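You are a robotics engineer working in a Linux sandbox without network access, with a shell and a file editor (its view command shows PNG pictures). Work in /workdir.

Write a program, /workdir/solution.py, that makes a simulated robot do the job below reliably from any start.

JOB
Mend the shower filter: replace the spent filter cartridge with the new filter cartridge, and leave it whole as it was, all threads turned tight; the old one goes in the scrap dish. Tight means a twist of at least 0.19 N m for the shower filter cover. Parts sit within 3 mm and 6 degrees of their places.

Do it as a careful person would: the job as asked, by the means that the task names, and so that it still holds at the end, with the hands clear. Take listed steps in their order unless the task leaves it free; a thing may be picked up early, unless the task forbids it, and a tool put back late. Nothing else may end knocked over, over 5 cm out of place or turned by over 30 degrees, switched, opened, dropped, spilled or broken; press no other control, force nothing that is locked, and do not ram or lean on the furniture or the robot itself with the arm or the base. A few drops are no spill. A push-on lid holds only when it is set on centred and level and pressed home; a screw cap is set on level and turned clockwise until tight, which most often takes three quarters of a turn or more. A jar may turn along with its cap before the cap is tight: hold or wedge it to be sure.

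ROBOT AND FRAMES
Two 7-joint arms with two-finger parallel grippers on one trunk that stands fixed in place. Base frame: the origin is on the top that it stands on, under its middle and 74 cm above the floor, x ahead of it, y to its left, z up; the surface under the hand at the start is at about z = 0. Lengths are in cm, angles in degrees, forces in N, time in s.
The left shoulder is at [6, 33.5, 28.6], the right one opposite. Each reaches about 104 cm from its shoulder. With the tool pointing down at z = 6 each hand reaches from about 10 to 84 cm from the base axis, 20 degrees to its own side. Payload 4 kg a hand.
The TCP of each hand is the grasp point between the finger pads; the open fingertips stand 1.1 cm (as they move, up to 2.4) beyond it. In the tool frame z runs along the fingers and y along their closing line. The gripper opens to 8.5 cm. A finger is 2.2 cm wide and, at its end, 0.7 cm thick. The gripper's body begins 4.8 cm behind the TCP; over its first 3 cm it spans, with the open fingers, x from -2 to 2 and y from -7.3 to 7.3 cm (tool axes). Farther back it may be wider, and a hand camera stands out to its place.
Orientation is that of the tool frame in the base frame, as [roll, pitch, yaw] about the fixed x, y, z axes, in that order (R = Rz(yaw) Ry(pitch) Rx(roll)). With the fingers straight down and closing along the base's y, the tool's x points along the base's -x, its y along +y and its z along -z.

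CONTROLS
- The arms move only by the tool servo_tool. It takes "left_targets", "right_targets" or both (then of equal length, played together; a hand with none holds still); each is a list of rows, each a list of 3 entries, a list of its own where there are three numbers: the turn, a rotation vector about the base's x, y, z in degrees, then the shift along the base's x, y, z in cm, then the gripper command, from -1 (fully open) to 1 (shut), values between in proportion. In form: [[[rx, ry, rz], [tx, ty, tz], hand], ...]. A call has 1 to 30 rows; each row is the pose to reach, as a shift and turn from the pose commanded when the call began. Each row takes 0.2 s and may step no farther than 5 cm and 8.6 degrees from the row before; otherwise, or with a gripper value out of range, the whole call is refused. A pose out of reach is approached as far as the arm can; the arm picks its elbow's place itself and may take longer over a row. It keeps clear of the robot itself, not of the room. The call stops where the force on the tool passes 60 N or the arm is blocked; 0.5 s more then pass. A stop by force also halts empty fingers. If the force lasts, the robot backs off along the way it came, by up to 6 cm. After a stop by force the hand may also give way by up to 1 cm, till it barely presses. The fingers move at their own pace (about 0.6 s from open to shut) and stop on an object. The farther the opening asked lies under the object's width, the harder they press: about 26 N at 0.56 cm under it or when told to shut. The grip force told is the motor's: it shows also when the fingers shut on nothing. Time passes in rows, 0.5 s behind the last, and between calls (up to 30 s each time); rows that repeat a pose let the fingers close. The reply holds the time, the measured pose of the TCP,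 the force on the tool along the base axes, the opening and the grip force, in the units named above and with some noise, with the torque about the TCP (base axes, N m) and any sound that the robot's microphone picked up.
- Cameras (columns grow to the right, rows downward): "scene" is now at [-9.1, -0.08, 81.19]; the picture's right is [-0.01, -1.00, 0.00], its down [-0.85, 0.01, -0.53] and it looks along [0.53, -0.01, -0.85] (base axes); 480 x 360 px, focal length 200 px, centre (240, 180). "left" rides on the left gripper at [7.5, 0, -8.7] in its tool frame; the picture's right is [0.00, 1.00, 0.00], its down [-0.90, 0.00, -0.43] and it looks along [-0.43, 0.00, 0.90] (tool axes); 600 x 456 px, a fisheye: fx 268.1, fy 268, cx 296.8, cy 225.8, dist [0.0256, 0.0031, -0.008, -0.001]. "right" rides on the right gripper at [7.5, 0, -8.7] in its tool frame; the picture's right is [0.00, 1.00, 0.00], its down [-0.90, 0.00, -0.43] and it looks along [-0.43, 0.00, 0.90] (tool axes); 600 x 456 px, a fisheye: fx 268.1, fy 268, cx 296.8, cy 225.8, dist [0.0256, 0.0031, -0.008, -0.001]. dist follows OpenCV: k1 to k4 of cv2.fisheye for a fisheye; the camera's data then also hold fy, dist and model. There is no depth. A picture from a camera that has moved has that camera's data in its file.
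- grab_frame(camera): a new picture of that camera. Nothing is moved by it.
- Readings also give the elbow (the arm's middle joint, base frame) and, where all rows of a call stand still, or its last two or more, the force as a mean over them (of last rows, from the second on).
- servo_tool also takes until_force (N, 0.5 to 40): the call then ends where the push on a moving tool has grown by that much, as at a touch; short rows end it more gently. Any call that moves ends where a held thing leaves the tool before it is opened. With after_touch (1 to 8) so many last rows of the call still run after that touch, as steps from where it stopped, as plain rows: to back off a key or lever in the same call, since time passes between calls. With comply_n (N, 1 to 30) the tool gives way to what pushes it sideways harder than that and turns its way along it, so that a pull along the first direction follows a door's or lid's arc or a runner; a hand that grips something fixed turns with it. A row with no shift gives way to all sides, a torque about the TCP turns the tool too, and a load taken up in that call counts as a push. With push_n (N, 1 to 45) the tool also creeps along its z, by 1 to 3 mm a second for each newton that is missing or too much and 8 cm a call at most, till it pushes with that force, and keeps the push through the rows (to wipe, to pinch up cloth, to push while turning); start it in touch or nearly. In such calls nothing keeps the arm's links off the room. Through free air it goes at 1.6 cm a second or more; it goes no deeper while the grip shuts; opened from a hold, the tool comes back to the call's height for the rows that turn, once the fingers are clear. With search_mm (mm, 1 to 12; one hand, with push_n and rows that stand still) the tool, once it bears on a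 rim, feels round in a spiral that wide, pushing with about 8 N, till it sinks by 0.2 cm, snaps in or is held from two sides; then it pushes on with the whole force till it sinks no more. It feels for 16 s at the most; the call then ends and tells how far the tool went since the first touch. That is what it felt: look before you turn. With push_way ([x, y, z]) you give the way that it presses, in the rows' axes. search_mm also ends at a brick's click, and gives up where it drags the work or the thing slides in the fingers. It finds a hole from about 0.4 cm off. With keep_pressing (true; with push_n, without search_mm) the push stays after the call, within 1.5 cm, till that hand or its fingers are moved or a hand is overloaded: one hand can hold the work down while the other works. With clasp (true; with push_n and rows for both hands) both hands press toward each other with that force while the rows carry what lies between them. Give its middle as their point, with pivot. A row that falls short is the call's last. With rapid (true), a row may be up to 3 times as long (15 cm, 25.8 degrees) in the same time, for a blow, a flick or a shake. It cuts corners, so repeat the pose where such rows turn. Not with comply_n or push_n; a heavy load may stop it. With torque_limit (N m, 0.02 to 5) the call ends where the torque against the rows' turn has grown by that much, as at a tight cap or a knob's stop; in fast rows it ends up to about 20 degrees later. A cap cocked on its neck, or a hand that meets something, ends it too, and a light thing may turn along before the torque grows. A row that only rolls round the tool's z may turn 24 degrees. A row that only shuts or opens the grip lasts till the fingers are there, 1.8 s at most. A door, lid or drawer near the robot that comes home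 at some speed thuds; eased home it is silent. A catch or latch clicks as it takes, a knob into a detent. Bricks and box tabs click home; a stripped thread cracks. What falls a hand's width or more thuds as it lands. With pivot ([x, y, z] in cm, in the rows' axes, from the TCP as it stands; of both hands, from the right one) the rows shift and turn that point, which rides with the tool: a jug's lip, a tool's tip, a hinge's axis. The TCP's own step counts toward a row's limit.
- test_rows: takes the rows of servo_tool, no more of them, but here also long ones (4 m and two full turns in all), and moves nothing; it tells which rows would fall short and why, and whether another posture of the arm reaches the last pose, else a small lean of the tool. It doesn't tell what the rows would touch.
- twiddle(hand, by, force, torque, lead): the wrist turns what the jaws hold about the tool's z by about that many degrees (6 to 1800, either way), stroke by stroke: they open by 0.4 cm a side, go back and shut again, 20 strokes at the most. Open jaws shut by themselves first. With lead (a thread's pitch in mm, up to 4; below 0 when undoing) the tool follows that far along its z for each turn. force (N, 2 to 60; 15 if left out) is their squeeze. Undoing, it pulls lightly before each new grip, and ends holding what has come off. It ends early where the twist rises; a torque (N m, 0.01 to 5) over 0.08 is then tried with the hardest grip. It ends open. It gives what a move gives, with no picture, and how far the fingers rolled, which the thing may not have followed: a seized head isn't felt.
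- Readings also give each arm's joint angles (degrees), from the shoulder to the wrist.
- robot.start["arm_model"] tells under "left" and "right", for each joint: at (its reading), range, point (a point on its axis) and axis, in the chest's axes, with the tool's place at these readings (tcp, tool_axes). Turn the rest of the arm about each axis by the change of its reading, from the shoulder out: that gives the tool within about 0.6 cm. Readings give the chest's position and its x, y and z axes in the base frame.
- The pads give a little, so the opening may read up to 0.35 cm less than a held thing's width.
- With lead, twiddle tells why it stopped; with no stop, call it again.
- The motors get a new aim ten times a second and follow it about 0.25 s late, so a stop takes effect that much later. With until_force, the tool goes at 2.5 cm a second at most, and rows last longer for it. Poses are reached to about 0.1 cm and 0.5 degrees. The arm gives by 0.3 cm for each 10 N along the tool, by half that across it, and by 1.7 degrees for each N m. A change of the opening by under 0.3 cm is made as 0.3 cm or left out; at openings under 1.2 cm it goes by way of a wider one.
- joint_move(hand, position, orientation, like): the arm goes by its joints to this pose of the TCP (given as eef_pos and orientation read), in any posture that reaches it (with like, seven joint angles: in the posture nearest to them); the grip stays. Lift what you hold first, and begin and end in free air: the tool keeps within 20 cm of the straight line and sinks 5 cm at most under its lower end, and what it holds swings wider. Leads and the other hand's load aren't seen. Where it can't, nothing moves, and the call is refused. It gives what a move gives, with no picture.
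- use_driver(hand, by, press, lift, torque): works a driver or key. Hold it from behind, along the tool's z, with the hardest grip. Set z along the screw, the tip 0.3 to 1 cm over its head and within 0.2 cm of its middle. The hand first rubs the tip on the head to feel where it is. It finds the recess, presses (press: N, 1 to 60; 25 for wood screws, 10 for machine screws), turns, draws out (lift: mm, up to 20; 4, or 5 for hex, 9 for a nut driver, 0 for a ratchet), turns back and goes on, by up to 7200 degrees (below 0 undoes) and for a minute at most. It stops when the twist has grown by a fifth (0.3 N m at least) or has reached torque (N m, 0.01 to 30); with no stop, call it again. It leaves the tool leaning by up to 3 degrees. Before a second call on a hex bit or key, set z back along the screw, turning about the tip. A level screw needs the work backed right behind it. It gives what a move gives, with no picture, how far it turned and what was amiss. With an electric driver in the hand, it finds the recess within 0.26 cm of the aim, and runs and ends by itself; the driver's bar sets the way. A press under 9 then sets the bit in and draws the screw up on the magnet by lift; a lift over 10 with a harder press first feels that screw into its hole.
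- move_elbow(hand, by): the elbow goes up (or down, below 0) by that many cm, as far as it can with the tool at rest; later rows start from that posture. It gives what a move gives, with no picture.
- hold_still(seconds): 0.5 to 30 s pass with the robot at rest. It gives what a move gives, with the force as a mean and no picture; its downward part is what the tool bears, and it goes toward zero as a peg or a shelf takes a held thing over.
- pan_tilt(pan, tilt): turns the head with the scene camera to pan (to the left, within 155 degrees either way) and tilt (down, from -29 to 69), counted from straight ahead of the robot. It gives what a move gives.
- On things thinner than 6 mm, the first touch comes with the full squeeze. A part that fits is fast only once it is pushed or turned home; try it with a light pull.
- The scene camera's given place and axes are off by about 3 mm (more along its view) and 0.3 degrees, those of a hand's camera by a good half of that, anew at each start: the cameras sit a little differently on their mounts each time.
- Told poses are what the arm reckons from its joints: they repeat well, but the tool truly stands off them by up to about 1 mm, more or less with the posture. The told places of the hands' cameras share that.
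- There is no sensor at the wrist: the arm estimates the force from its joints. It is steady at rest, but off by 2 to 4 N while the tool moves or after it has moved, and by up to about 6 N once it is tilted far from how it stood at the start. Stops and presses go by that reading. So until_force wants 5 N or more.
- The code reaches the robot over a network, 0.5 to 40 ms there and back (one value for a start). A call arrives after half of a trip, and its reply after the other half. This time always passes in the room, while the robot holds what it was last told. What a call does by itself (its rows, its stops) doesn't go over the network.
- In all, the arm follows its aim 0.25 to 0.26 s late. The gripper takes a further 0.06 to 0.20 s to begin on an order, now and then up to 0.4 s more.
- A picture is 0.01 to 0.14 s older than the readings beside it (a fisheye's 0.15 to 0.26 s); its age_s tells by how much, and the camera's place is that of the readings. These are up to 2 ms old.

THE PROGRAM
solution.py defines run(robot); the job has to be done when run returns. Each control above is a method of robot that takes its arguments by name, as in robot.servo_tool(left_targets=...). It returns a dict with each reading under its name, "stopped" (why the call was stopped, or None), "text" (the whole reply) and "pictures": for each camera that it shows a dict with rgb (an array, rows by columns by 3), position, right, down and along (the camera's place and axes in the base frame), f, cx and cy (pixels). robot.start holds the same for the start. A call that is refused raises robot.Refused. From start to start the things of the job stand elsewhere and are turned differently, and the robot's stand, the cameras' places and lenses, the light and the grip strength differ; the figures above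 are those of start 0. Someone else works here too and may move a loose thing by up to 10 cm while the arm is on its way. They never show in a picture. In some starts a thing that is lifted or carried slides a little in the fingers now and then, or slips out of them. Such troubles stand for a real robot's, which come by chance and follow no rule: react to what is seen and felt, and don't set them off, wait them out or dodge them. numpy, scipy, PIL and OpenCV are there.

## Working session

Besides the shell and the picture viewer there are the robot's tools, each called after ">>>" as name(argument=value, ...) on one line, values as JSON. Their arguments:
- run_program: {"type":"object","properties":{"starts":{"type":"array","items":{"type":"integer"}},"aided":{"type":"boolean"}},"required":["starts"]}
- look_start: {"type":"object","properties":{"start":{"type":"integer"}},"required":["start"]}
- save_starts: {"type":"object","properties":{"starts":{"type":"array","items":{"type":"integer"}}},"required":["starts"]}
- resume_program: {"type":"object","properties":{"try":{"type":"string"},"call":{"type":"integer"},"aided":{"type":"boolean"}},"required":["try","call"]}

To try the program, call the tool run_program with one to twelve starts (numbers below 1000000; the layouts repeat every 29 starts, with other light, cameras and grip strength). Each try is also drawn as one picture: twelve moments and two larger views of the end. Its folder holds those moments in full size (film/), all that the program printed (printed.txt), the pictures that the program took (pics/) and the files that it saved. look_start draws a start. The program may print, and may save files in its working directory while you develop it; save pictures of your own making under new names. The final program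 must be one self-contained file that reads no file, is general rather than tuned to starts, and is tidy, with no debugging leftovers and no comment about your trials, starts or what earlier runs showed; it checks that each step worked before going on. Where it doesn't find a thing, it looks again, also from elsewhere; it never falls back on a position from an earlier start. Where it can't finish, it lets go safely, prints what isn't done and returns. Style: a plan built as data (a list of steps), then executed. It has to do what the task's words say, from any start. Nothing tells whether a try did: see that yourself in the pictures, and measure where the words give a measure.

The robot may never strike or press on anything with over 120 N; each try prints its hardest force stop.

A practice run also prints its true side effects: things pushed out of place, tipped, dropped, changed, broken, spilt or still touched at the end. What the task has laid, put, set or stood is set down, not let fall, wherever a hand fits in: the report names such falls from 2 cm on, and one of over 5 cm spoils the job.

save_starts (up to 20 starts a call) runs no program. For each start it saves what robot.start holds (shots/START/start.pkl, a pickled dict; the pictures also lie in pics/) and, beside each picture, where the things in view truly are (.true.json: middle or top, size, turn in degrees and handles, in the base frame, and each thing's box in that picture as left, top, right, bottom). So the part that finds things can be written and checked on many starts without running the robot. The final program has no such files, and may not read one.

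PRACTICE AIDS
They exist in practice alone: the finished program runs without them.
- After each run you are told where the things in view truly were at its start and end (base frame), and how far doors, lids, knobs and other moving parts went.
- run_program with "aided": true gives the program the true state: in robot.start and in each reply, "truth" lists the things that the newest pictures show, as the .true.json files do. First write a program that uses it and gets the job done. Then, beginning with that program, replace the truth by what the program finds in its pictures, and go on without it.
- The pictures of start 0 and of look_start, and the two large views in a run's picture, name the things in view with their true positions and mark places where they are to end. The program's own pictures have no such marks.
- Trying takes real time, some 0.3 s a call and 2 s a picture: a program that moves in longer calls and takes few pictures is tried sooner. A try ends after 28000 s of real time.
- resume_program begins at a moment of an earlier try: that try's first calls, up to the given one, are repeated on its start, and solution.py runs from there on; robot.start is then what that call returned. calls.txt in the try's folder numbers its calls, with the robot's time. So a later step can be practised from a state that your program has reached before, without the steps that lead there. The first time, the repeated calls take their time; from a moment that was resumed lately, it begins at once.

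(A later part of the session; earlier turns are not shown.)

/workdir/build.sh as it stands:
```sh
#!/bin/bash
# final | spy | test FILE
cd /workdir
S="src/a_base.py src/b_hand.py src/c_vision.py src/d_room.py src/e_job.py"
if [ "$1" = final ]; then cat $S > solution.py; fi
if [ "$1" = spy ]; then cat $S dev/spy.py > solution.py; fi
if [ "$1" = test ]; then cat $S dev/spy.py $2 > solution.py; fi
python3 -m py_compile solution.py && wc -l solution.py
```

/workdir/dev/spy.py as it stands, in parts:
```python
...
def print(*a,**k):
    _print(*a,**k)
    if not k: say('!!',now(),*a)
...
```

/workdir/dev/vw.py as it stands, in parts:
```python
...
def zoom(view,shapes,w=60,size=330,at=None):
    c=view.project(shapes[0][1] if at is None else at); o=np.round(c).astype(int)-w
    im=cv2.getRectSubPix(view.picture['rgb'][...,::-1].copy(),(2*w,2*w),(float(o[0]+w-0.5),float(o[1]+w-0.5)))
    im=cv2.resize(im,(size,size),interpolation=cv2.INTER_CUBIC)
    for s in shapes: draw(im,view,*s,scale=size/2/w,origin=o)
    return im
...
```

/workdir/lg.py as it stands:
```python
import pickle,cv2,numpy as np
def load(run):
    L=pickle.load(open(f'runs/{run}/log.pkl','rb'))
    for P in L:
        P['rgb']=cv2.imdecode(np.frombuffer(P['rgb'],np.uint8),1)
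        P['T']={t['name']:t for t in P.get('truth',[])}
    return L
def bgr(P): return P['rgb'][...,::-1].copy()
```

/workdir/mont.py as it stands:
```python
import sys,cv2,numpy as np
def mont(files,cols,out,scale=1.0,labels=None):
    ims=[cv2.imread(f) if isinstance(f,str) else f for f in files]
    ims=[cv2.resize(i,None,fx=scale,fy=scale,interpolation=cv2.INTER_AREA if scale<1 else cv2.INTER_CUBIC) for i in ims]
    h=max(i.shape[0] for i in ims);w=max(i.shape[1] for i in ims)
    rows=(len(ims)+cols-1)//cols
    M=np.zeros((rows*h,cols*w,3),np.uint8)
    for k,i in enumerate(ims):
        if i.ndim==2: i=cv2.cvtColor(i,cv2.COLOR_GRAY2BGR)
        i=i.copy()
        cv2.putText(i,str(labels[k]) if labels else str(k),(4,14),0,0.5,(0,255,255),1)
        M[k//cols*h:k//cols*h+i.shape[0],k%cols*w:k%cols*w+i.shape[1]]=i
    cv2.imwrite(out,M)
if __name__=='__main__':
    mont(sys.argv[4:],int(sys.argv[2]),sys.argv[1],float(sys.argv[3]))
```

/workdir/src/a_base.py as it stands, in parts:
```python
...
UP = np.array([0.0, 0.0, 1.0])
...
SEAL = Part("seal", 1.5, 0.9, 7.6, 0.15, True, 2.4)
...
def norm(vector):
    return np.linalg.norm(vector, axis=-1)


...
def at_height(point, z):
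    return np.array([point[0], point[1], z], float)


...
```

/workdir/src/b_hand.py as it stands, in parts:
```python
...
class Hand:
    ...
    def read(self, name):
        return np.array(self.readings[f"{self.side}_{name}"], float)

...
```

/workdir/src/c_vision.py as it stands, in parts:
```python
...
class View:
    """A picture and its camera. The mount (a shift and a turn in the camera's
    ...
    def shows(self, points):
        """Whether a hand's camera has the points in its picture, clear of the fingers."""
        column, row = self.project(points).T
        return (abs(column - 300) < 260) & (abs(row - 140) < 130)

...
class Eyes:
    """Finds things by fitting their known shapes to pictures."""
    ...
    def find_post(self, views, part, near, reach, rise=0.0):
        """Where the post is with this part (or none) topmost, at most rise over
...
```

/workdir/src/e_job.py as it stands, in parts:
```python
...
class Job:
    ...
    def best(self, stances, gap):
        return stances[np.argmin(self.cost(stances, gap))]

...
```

>>> run_program(starts=[2001,2003,2006,2007,2010,2014,2015,2017,2021,2024,2027,2029])

```text
start 2001: the program ran to its end; ended at 572 s after 385 calls; force stops 0; side effects: none; picture: runs/054_start2001/film.png
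truly, at the start (base frame, cm): new filter cartridge middle [31.3, 3.8, 2.9], turned -104.0 degrees; shower filter cover middle [55.8, -13.5, 6.8], turned 135.0 degrees; scrap top [25.7, 15.8, 1.3], turned 135.0 degrees; shower filter leaflet middle [29.7, -22.7, 13.3], turned 125.0 degrees; shower filter base middle [55.8, -13.5, 4.8], turned 135.0 degrees; shower filter work board middle [41.4, -2.5, 0.9], turned 135.0 degrees; scrap dish middle [25.7, 15.8, 2.2], turned 135.0 degrees
truly, at the end (base frame, cm): new filter cartridge middle [55.9, -13.7, 4.7], turned -105.0 degrees; shower filter cover middle [55.9, -13.6, 6.8], turned -168.0 degrees; spent filter cartridge middle [25.9, 16.0, 3.3], turned 175.0 degrees; scrap top [25.8, 15.7, 1.3], turned 135.0 degrees; scrap dish middle [25.8, 15.7, 2.2], turned 135.0 degrees; shower filter work board middle [41.5, -2.6, 0.9], turned 135.0 degrees; shower filter leaflet middle [29.7, -22.7, 13.3], turned 125.0 degrees
The filter has its new cartridge and is tight; the spent one is in the dish.

start 2003: the program ran to its end; ended at 562 s after 387 calls; force stops 0; side effects: none; picture: runs/054_start2003/film.png
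truly, at the start (base frame, cm): new filter cartridge middle [42.5, -2.0, 2.4], turned -175.0 degrees; shower filter cover middle [25.4, -9.8, 6.8], turned 45.0 degrees; scrap top [54.7, 20.3, 1.3], turned 45.0 degrees; shower filter leaflet middle [24.8, 25.8, 13.3], turned 52.0 degrees; scrap dish middle [54.7, 20.3, 2.2], turned 45.0 degrees; shower filter work board middle [36.4, 4.6, 0.9], turned 45.0 degrees; shower filter base middle [25.4, -9.8, 4.8], turned 45.0 degrees
truly, at the end (base frame, cm): shower filter cover middle [25.3, -9.8, 6.8], turned 100.0 degrees; spent filter cartridge middle [54.6, 19.7, 3.3], turned 45.0 degrees; scrap top [54.6, 20.2, 1.3], turned 45.0 degrees; scrap dish middle [54.6, 20.2, 2.2], turned 45.0 degrees; shower filter leaflet middle [24.8, 25.8, 13.3], turned 52.0 degrees; shower filter work board middle [36.3, 4.6, 0.9], turned 45.0 degrees
The filter has its new cartridge and is tight; the spent one is in the dish.

start 2006: the program ran to its end; ended at 559 s after 374 calls; force stops 0; side effects: none; picture: runs/054_start2006/film.png
truly, at the start (base frame, cm): new filter cartridge middle [35.2, -3.1, 2.9], turned 161.0 degrees; shower filter cover middle [39.9, -19.0, 6.8], turned 90.0 degrees; scrap top [39.3, 23.0, 1.3], turned 90.0 degrees; scrap dish middle [39.3, 23.0, 2.2], turned 90.0 degrees; shower filter work board middle [37.5, -1.0, 0.9], turned 90.0 degrees; shower filter base middle [39.9, -19.0, 4.8], turned 90.0 degrees; shower filter leaflet middle [16.0, 3.9, 13.3], turned 91.0 degrees
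truly, at the end (base frame, cm): new filter cartridge middle [39.9, -19.0, 4.7], turned 161.0 degrees; shower filter cover middle [39.9, -19.1, 6.8], turned 119.0 degrees; spent filter cartridge middle [39.5, 22.8, 3.3], turned 140.0 degrees; scrap top [39.3, 22.9, 1.3], turned 90.0 degrees; scrap dish middle [39.3, 22.9, 2.2], turned 90.0 degrees; shower filter leaflet middle [16.0, 3.9, 13.3], turned 91.0 degrees; shower filter work board middle [37.5, -1.1, 0.9], turned 90.0 degrees
The filter has its new cartridge and is tight; the spent one is in the dish.

start 2007: the program ran to its end; ended at 635 s after 435 calls; force stops 0; side effects: none; picture: runs/054_start2007/film.png
truly, at the start (base frame, cm): new filter cartridge middle [21.1, 0.8, 2.9], turned -18.0 degrees; shower filter cover middle [20.1, 19.0, 6.8], turned -90.0 degrees; scrap top [20.7, -23.0, 1.3], turned -90.0 degrees; shower filter leaflet middle [48.2, -5.9, 13.3], turned -90.0 degrees; shower filter work board middle [22.5, 1.0, 0.9], turned -90.0 degrees; shower filter base middle [20.1, 19.0, 4.8], turned -90.0 degrees; scrap dish middle [20.7, -23.0, 2.2], turned -90.0 degrees
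truly, at the end (base frame, cm): new filter cartridge middle [19.8, 19.1, 4.7], turned -18.0 degrees; shower filter cover middle [19.8, 19.1, 6.8], turned 115.0 degrees; spent filter cartridge middle [20.0, -22.9, 3.3], turned 170.0 degrees; scrap top [20.5, -22.9, 1.3], turned -90.0 degrees; scrap dish middle [20.5, -22.9, 2.2], turned -90.0 degrees; shower filter leaflet middle [48.2, -5.9, 13.3], turned -90.0 degrees
unscrew the cover and put it aside: the cover slipped out of the fingers
The filter has its new cartridge and is tight; the spent one is in the dish.

start 2010: the program ran to its end; ended at 571 s after 384 calls; force stops 0; side effects: none; picture: runs/054_start2010/film.png
truly, at the start (base frame, cm): new filter cartridge middle [38.3, 13.4, 2.4], turned 45.0 degrees; shower filter cover middle [55.8, -13.5, 6.8], turned 135.0 degrees; scrap top [25.7, 15.8, 1.3], turned 135.0 degrees; shower filter leaflet middle [25.3, -21.4, 13.3], turned 136.0 degrees; shower filter base middle [55.8, -13.5, 4.8], turned 135.0 degrees; shower filter work board middle [41.4, -2.5, 0.9], turned 135.0 degrees; scrap dish middle [25.7, 15.8, 2.2], turned 135.0 degrees
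truly, at the end (base frame, cm): new filter cartridge middle [55.9, -13.6, 4.7], turned 50.0 degrees; shower filter cover middle [55.9, -13.7, 6.8], turned -165.0 degrees; spent filter cartridge middle [26.4, 15.9, 3.3], turned 174.0 degrees; scrap top [25.9, 15.7, 1.3], turned 135.0 degrees; scrap dish middle [25.9, 15.7, 2.2], turned 135.0 degrees; shower filter work board middle [41.5, -2.6, 0.9], turned 135.0 degrees; shower filter leaflet middle [25.3, -21.4, 13.3], turned 136.0 degrees
The filter has its new cartridge and is tight; the spent one is in the dish.

start 2014: the program ran to its end; ended at 592 s after 407 calls; force stops 0; side effects: none; picture: runs/054_start2014/film.png
truly, at the start (base frame, cm): new filter cartridge middle [33.2, 0.5, 2.9], turned -127.0 degrees; shower filter cover middle [25.4, -9.8, 6.8], turned 45.0 degrees; scrap top [54.7, 20.3, 1.3], turned 45.0 degrees; shower filter leaflet middle [28.9, 25.8, 13.3], turned 48.0 degrees; scrap dish middle [54.7, 20.3, 2.2], turned 45.0 degrees; shower filter work board middle [36.4, 4.6, 0.9], turned 45.0 degrees; shower filter base middle [25.4, -9.8, 4.8], turned 45.0 degrees
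truly, at the end (base frame, cm): shower filter cover middle [25.6, -9.7, 6.8], turned 101.0 degrees; spent filter cartridge middle [54.9, 20.0, 3.3], turned 54.0 degrees; scrap top [54.8, 20.4, 1.3], turned 45.0 degrees; scrap dish middle [54.8, 20.4, 2.2], turned 45.0 degrees; shower filter leaflet middle [28.9, 25.8, 13.3], turned 48.0 degrees; shower filter work board middle [36.6, 4.7, 0.9], turned 45.0 degrees
put the screen back: the sediment screen is not as it was seen before
The filter has its new cartridge and is tight; the spent one is in the dish.

start 2015: the program ran to its end; ended at 549 s after 383 calls; force stops 0; side effects: none; picture: runs/054_start2015/film.png
truly, at the start (base frame, cm): new filter cartridge middle [39.7, -7.8, 2.9], turned 154.0 degrees; shower filter cover middle [31.0, -9.9, 6.8], turned 0.0 degrees; scrap top [73.0, -9.3, 1.3], turned 0.0 degrees; shower filter leaflet middle [60.8, 12.7, 13.3], turned 3.0 degrees; shower filter work board middle [49.0, -7.5, 0.9], turned 0.0 degrees; scrap dish middle [73.0, -9.3, 2.2], turned 0.0 degrees; shower filter base middle [31.0, -9.9, 4.8], turned 0.0 degrees
truly, at the end (base frame, cm): shower filter cover middle [31.0, -9.9, 6.8], turned 34.0 degrees; spent filter cartridge middle [72.9, -10.3, 3.3], turned -154.0 degrees; scrap top [73.0, -9.3, 1.3], turned 0.0 degrees; scrap dish middle [73.0, -9.3, 2.2], turned 0.0 degrees; shower filter leaflet middle [60.8, 12.7, 13.3], turned 3.0 degrees; shower filter work board middle [49.0, -7.5, 0.9], turned 0.0 degrees; shower filter base middle [31.0, -9.9, 4.8], turned -1.0 degrees
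The filter has its new cartridge and is tight; the spent one is in the dish.

start 2017: the program ran to its end; ended at 568 s after 380 calls; force stops 0; side effects: none; picture: runs/054_start2017/film.png
truly, at the start (base frame, cm): new filter cartridge middle [18.4, 11.9, 2.4], turned -33.0 degrees; shower filter cover middle [25.1, 24.0, 6.8], turned -90.0 degrees; scrap top [25.7, -18.0, 1.3], turned -90.0 degrees; shower filter leaflet middle [50.7, 7.7, 13.3], turned -88.0 degrees; shower filter work board middle [27.5, 6.0, 0.9], turned -90.0 degrees; shower filter base middle [25.1, 24.0, 4.8], turned -90.0 degrees; scrap dish middle [25.7, -18.0, 2.2], turned -90.0 degrees
truly, at the end (base frame, cm): new filter cartridge middle [24.9, 24.1, 4.7], turned -33.0 degrees; shower filter cover middle [24.9, 24.0, 6.8], turned -51.0 degrees; spent filter cartridge middle [25.3, -17.7, 3.3], turned -64.0 degrees; scrap top [25.6, -18.0, 1.3], turned -90.0 degrees; scrap dish middle [25.6, -18.0, 2.2], turned -90.0 degrees
The filter has its new cartridge and is tight; the spent one is in the dish.

start 2021: the program ran to its end; ended at 811 s after 531 calls; force stops 0; side effects: none; picture: runs/054_start2021/film.png
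truly, at the start (base frame, cm): new filter cartridge middle [44.8, -15.6, 2.9], turned 157.0 degrees; shower filter cover middle [44.9, -24.0, 6.8], turned 90.0 degrees; scrap top [44.3, 18.0, 1.3], turned 90.0 degrees; scrap dish middle [44.3, 18.0, 2.2], turned 90.0 degrees; shower filter base middle [44.9, -24.0, 4.8], turned 90.0 degrees; shower filter work board middle [42.5, -6.0, 0.9], turned 90.0 degrees; shower filter leaflet middle [18.3, 2.6, 13.3], turned 92.0 degrees
truly, at the end (base frame, cm): new filter cartridge middle [44.9, -24.1, 4.7], turned 156.0 degrees; shower filter cover middle [44.8, -24.1, 6.8], turned 132.0 degrees; spent filter cartridge middle [44.5, 17.6, 3.3], turned 130.0 degrees; scrap top [44.3, 17.9, 1.3], turned 90.0 degrees; scrap dish middle [44.3, 17.9, 2.2], turned 90.0 degrees; shower filter leaflet middle [18.3, 2.6, 13.3], turned 92.0 degrees; shower filter work board middle [42.5, -6.1, 0.9], turned 90.0 degrees
screw the cover on tight: the cover slipped out of the fingers
The filter has its new cartridge and is tight; the spent one is in the dish.

start 2024: the program ran to its end; ended at 547 s after 375 calls; force stops 0; side effects: none; picture: runs/054_start2024/film.png
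truly, at the start (base frame, cm): new filter cartridge middle [37.0, -11.6, 2.9], turned 89.0 degrees; shower filter cover middle [26.0, -14.9, 6.8], turned 0.0 degrees; scrap top [68.0, -14.3, 1.3], turned 0.0 degrees; shower filter leaflet middle [33.9, 10.5, 13.3], turned 4.0 degrees; shower filter work board middle [44.0, -12.5, 0.9], turned 0.0 degrees; shower filter base middle [26.0, -14.9, 4.8], turned 0.0 degrees; scrap dish middle [68.0, -14.3, 2.2], turned 0.0 degrees
truly, at the end (base frame, cm): shower filter cover middle [25.8, -14.6, 6.8], turned 59.0 degrees; spent filter cartridge middle [67.5, -14.5, 3.3], turned 86.0 degrees; scrap top [67.8, -14.2, 1.3], turned 0.0 degrees; scrap dish middle [67.8, -14.2, 2.2], turned 0.0 degrees; shower filter work board middle [43.8, -12.3, 0.9], turned 0.0 degrees; shower filter leaflet middle [33.9, 10.5, 13.3], turned 4.0 degrees; shower filter base middle [25.8, -14.6, 4.8], turned -1.0 degrees
The filter has its new cartridge and is tight; the spent one is in the dish.

start 2027: the program ran to its end; ended at 545 s after 384 calls; force stops 0; side effects: none; picture: runs/054_start2027/film.png
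truly, at the start (base frame, cm): new filter cartridge middle [48.6, 1.7, 2.9], turned -55.0 degrees; shower filter cover middle [32.5, -9.8, 6.8], turned 45.0 degrees; scrap top [61.7, 20.3, 1.3], turned 45.0 degrees; shower filter leaflet middle [27.0, 23.6, 13.3], turned 56.0 degrees; shower filter work board middle [43.5, 4.6, 0.9], turned 45.0 degrees; shower filter base middle [32.5, -9.8, 4.8], turned 45.0 degrees; scrap dish middle [61.7, 20.3, 2.2], turned 45.0 degrees
truly, at the end (base frame, cm): shower filter cover middle [32.3, -9.7, 6.8], turned 93.0 degrees; spent filter cartridge middle [61.5, 19.8, 3.3], turned 50.0 degrees; scrap top [61.6, 20.3, 1.3], turned 45.0 degrees; scrap dish middle [61.6, 20.3, 2.2], turned 45.0 degrees; shower filter leaflet middle [27.0, 23.6, 13.3], turned 56.0 degrees; shower filter work board middle [43.3, 4.7, 0.9], turned 45.0 degrees
The filter has its new cartridge and is tight; the spent one is in the dish.

start 2029: the program ran to its end; ended at 543 s after 375 calls; force stops 0; side effects: none; picture: runs/054_start2029/film.png
truly, at the start (base frame, cm): new filter cartridge middle [57.6, -12.9, 2.9], turned 111.0 degrees; shower filter cover middle [26.0, -14.9, 6.8], turned 0.0 degrees; scrap top [68.0, -14.3, 1.3], turned 0.0 degrees; shower filter leaflet middle [49.9, 7.8, 13.3], turned 5.0 degrees; shower filter work board middle [44.0, -12.5, 0.9], turned 0.0 degrees; shower filter base middle [26.0, -14.9, 4.8], turned 0.0 degrees; scrap dish middle [68.0, -14.3, 2.2], turned 0.0 degrees
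truly, at the end (base frame, cm): shower filter cover middle [26.1, -14.5, 6.8], turned 61.0 degrees; spent filter cartridge middle [67.6, -14.6, 3.3], turned -150.0 degrees; scrap top [68.1, -14.2, 1.3], turned 0.0 degrees; scrap dish middle [68.1, -14.2, 2.2], turned 0.0 degrees; shower filter leaflet middle [49.9, 7.8, 13.3], turned 5.0 degrees; shower filter work board middle [44.1, -12.2, 0.9], turned 0.0 degrees; shower filter base middle [26.1, -14.5, 4.8], turned -2.0 degrees
The filter has its new cartridge and is tight; the spent one is in the dish.
```

```bash
cd /workdir; ls runs/054_start2007 runs/054_start2007/film; ls runs/054_start2007/pics | tail -12; tail -32 runs/054_start2007/calls.txt | cut -c1-260
```

```text
runs/054_start2007:
calls.txt
film
film.png
pics
printed.txt
solution.py

runs/054_start2007/film:
00_0s.png
01_20s.png
02_57s.png
03_80s.png
04_104s.png
05_153s.png
06_195s.png
07_272s.png
08_341s.png
09_420s.png
10_577s.png
11_635s.png
428_right.json
428_right.png
430_right.json
430_right.png
433_right.json
433_right.png
435_right.json
435_right.png
446_right.json
446_right.png
480_right.json
480_right.png
404 565.4 s servo_tool
405 567.0 s servo_tool
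406 571.5 s servo_tool
407 572.4 s servo_tool
408 577.0 s servo_tool
409 578.6 s servo_tool
410 583.2 s servo_tool
411 584.1 s servo_tool
412 588.6 s servo_tool
413 590.2 s servo_tool
414 594.7 s servo_tool
415 595.6 s servo_tool
416 600.2 s servo_tool
417 601.8 s servo_tool
418 606.3 s servo_tool
419 607.2 s servo_tool
420 610.0 s servo_tool
421 611.4 s servo_tool
422 612.3 s servo_tool
423 613.4 s servo_tool
424 614.5 s servo_tool
425 615.6 s servo_tool
426 616.5 s servo_tool
427 617.8 s servo_tool
428 619.8 s servo_tool
429 620.5 s servo_tool
430 623.2 s servo_tool
431 624.4 s servo_tool
432 624.4 s grab_frame
433 627.0 s servo_tool
434 633.7 s joint_move
435 634.6 s servo_tool
```

View /workdir/runs/054_start2021/film.png

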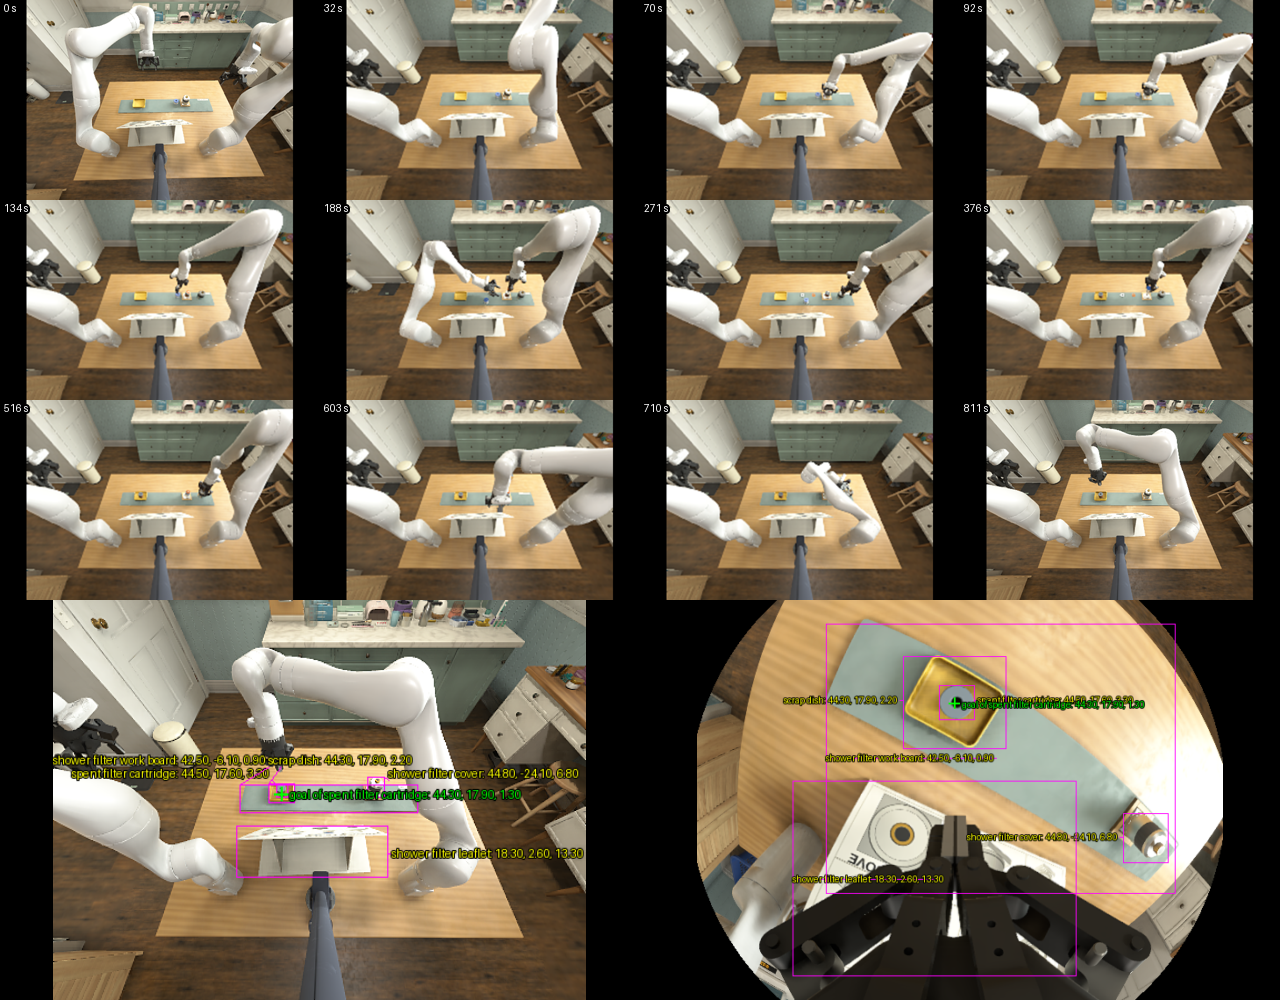

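```bash
cd /workdir && cat > dev/v2.py <<'E'
exec(open('/workdir/dev/vw.py').read())
import os
POST={2001:(55.9,-13.6),2003:(25.3,-9.8),2006:(39.9,-19.1),2007:(19.8,19.1),2010:(55.9,-13.7),2014:(25.6,-9.7),2015:(31,-9.9),2017:(24.9,24),2021:(44.8,-24.1),2024:(25.8,-14.6),2027:(32.3,-9.7),2029:(26.1,-14.5)}
E=Eyes(None); ims=[]; lab=[]
for s,p in POST.items():
    p=at_height(p,0); best=None
    fs=sorted(glob.glob(f'runs/054_start{s}/pics/*.json'),key=lambda f:-int(os.path.basename(f).split('_')[0]))
    for f in fs[:60]:
        if 'scene' in f: continue
        P=json.load(open(f)); d=norm((np.array(P['position'])-p)[:2])
        if d<9 or d>26 or P['position'][2]>30: continue
        P['rgb']=cv2.imread(f[:-4]+'png')[...,::-1].copy(); P['position']=np.array(P['position']); v=View(P,np.zeros(6))
        if not v.shows(p+6*UP): continue
        q,sc=E.find_post([v],SEAL,p,0.6)
        if sc>0.6: best=v,f; break
    ims.append(zoom(best[0],[],55,300,at=p+5.5*UP)); lab.append('%d %s'%(s,os.path.basename(best[1])[:3]))
mont(ims,4,'v/a.png',1,lab)
E
python3 dev/v2.py; tail -24 runs/054_start2021/calls.txt
cat > solution.py <<'E'
import numpy as np
def run(robot):
    def yaw(r): return [t['yaw'] for t in r.get('truth',[]) if t['name']=='shower filter cover']
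    side=max(('left','right'),key=lambda s:robot.start[s+'_gripper_force'])
    print('after the torque-limited stroke:',robot.start['stopped'],robot.start[side+'_ft_torque'])
    def turn(a):
        r=robot.servo_tool(**{side+'_targets':[[[0,0,a],[0,0,0],1]]*3})
        return r[side+'_ft_torque'][2],r[side+'_orientation'][2],yaw(robot.grab_frame(camera=side))
    print('finishing turn',turn(-16))
    for k in range(9): print('undoing',turn(2))
E
```

```text
508 770.9 s servo_tool
509 771.8 s servo_tool
510 775.9 s servo_tool
511 777.3 s servo_tool
512 781.4 s servo_tool
513 782.3 s servo_tool
514 786.5 s servo_tool
515 788.1 s servo_tool
516 792.2 s servo_tool
517 793.1 s servo_tool
518 795.8 s servo_tool
519 797.2 s servo_tool
520 798.0 s servo_tool
521 799.3 s servo_tool
522 800.2 s servo_tool
523 801.1 s servo_tool
524 802.0 s servo_tool
525 803.3 s servo_tool
526 805.2 s servo_tool
527 805.9 s servo_tool
528 808.4 s servo_tool
529 809.5 s servo_tool
530 809.5 s grab_frame
531 811.4 s servo_toolTraceback (most recent call last):
  File "/workdir/dev/v2.py", line 16, in <module>
    ims.append(zoom(best[0],[],55,300,at=p+5.5*UP)); lab.append('%d %s'%(s,os.path.basename(best[1])[:3]))
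                    ~~~~^^^
TypeError: 'NoneType' object is not subscriptable
```

View /workdir/v/a.png

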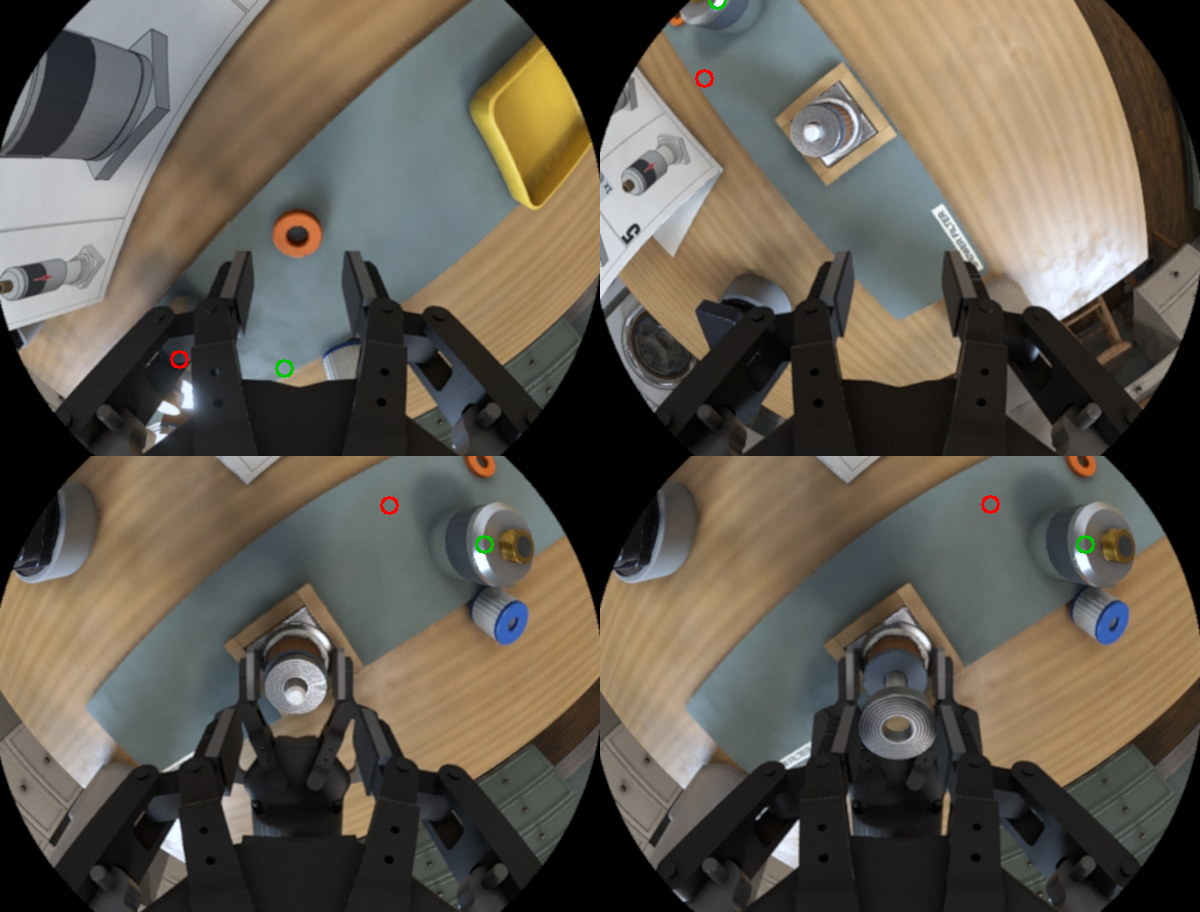

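>>> resume_program(try="054_start2007", call=420, aided=true)

```text
start 2007: the program ran to its end; ended at 621 s after 20 calls; force stops 0; side effects: none; picture: runs/055_start2007/film.png
truly, at the start (base frame, cm): new filter cartridge middle [21.1, 0.8, 2.9], turned -18.0 degrees; shower filter cover middle [20.1, 19.0, 6.8], turned -90.0 degrees; scrap top [20.7, -23.0, 1.3], turned -90.0 degrees; shower filter leaflet middle [48.2, -5.9, 13.3], turned -90.0 degrees; shower filter work board middle [22.5, 1.0, 0.9], turned -90.0 degrees; shower filter base middle [20.1, 19.0, 4.8], turned -90.0 degrees; scrap dish middle [20.7, -23.0, 2.2], turned -90.0 degrees
truly, at the end (base frame, cm): shower filter cover middle [19.8, 19.1, 6.8], turned 115.0 degrees; spent filter cartridge middle [20.0, -22.9, 3.3], turned 170.0 degrees; scrap top [20.5, -22.9, 1.3], turned -90.0 degrees; shower filter base middle [19.8, 19.1, 4.8], turned -91.0 degrees; shower filter work board middle [22.3, 1.1, 0.9], turned -90.0 degrees; shower filter leaflet middle [48.2, -5.9, 13.3], turned -90.0 degrees; scrap dish middle [20.5, -22.9, 2.2], turned -90.0 degrees
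after the torque-limited stroke: None [-0.4, -0.13, -0.02]
finishing turn (0.04, -106.0, [115.0])
undoing (0.09, -103.7, [115.0])
undoing (0.12, -101.8, [115.0])
undoing (0.08, -100.0, [115.0])
undoing (-0.07, -97.8, [115.0])
undoing (-0.03, -96.0, [115.0])
undoing (-0.07, -93.8, [115.0])
undoing (0.07, -91.8, [115.0])
undoing (0.0, -89.8, [115.0])
undoing (0.01, -87.6, [115.0])
```

```bash
cd /workdir && ls runs/054_start2001/pics | sort -n | tail -30 | tr '\n' ' '; cat runs/054_start2001/pics/$(ls runs/054_start2001/pics | grep json | sort -n | tail -3 | head -1); rm v/a.png
```

```text
317_right.json 317_right.png 320_right.json 320_right.png 326_right.json 326_right.png 328_right.json 328_right.png 331_right.json 331_right.png 333_right.json 333_right.png 360_right.json 360_right.png 364_right.json 364_right.png 367_right.json 367_right.png 373_right.json 373_right.png 375_right.json 375_right.png 378_right.json 378_right.png 380_right.json 380_right.png 395_right.json 395_right.png 429_right.json 429_right.png {"position": [63.45, -13.8, 23.52], "right": [0.0072, -1.0, 0.0025], "down": [-0.904, -0.0054, 0.4275], "along": [-0.4274, -0.0054, -0.904], "f": 268.1, "cx": 296.8, "cy": 225.8, "fy": 268.0, "dist": [0.0256, 0.0031, -0.008, -0.001], "model": "fisheye", "age_s": 0.21}
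```

>>> resume_program(try="054_start2007", call=422, aided=true)

```text
start 2007: the program ran to its end; ended at 624 s after 20 calls; force stops 0; side effects: sf cover is still touched; picture: runs/056_start2007/film.png
truly, at the start (base frame, cm): new filter cartridge middle [21.1, 0.8, 2.9], turned -18.0 degrees; shower filter cover middle [20.1, 19.0, 6.8], turned -90.0 degrees; scrap top [20.7, -23.0, 1.3], turned -90.0 degrees; shower filter leaflet middle [48.2, -5.9, 13.3], turned -90.0 degrees; shower filter work board middle [22.5, 1.0, 0.9], turned -90.0 degrees; shower filter base middle [20.1, 19.0, 4.8], turned -90.0 degrees; scrap dish middle [20.7, -23.0, 2.2], turned -90.0 degrees
truly, at the end (base frame, cm): shower filter cover middle [19.8, 19.1, 6.8], turned 132.0 degrees; spent filter cartridge middle [20.0, -22.9, 3.3], turned 170.0 degrees; scrap top [20.5, -22.9, 1.3], turned -90.0 degrees; shower filter base middle [19.8, 19.1, 4.8], turned -89.0 degrees; shower filter work board middle [22.3, 1.1, 0.9], turned -90.0 degrees; shower filter leaflet middle [48.2, -5.9, 13.3], turned -90.0 degrees; scrap dish middle [20.5, -22.9, 2.2], turned -90.0 degrees
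after the torque-limited stroke: stopped in row 3 (right hand): the torque grew by the amount asked; the commanded pose is now the measured one [-0.21, 0.03, -0.14]
finishing turn (0.43, 88.3, [115.0])
undoing (-0.12, 89.7, [116.0])
undoing (-0.35, 91.2, [118.0])
undoing (-0.46, 93.1, [120.0])
undoing (-0.31, 95.1, [122.0])
undoing (-0.46, 97.0, [124.0])
undoing (-0.24, 99.3, [126.0])
undoing (-0.11, 101.4, [128.0])
undoing (-0.19, 103.4, [130.0])
undoing (-0.23, 105.4, [132.0])
```

>>> resume_program(try="054_start2021", call=520, aided=true)

```text
start 2021: the program ran to its end; ended at 809 s after 20 calls; force stops 0; side effects: sf cover is still touched; picture: runs/057_start2021/film.png
truly, at the start (base frame, cm): new filter cartridge middle [44.8, -15.6, 2.9], turned 157.0 degrees; shower filter cover middle [44.9, -24.0, 6.8], turned 90.0 degrees; scrap top [44.3, 18.0, 1.3], turned 90.0 degrees; scrap dish middle [44.3, 18.0, 2.2], turned 90.0 degrees; shower filter base middle [44.9, -24.0, 4.8], turned 90.0 degrees; shower filter work board middle [42.5, -6.0, 0.9], turned 90.0 degrees; shower filter leaflet middle [18.3, 2.6, 13.3], turned 92.0 degrees
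truly, at the end (base frame, cm): new filter cartridge middle [44.9, -24.1, 4.7], turned 159.0 degrees; shower filter cover middle [44.9, -24.1, 6.8], turned 147.0 degrees; spent filter cartridge middle [44.5, 17.6, 3.3], turned 130.0 degrees; scrap top [44.3, 17.9, 1.3], turned 90.0 degrees; shower filter base middle [44.9, -24.1, 4.8], turned 91.0 degrees; shower filter work board middle [42.5, -6.1, 0.9], turned 90.0 degrees; shower filter leaflet middle [18.3, 2.6, 13.3], turned 92.0 degrees; scrap dish middle [44.3, 17.9, 2.2], turned 90.0 degrees
after the torque-limited stroke: stopped in row 2 (right hand): the torque grew by the amount asked; the commanded pose is now the measured one [0.38, 0.01, -0.42]
finishing turn (0.56, 28.4, [132.0])
undoing (-0.15, 28.8, [132.0])
undoing (-0.22, 30.9, [134.0])
undoing (-0.5, 32.4, [135.0])
undoing (-0.53, 34.6, [137.0])
undoing (-0.55, 36.7, [139.0])
undoing (-0.47, 38.6, [141.0])
undoing (-0.42, 40.8, [143.0])
undoing (-0.31, 42.7, [145.0])
undoing (-0.25, 44.6, [147.0])
```

```bash
cd /workdir && ./build.sh final && cmp solution.py runs/054_start2001/solution.py && echo "identical to the tried version"
sed -i 's/if d<9 or d>26/if d<5 or d>26/; s/if sc>0.6: best/if sc>0.55: best/; s/zoom(best\[0\],\[\],55,300/zoom(best[0],[],62,300/' dev/v2.py && python3 dev/v2.py; grep -h -i -E "fall|fell|drop" runs/054_*/printed.txt
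```

```text
1670 solution.py
identical to the tried version
```

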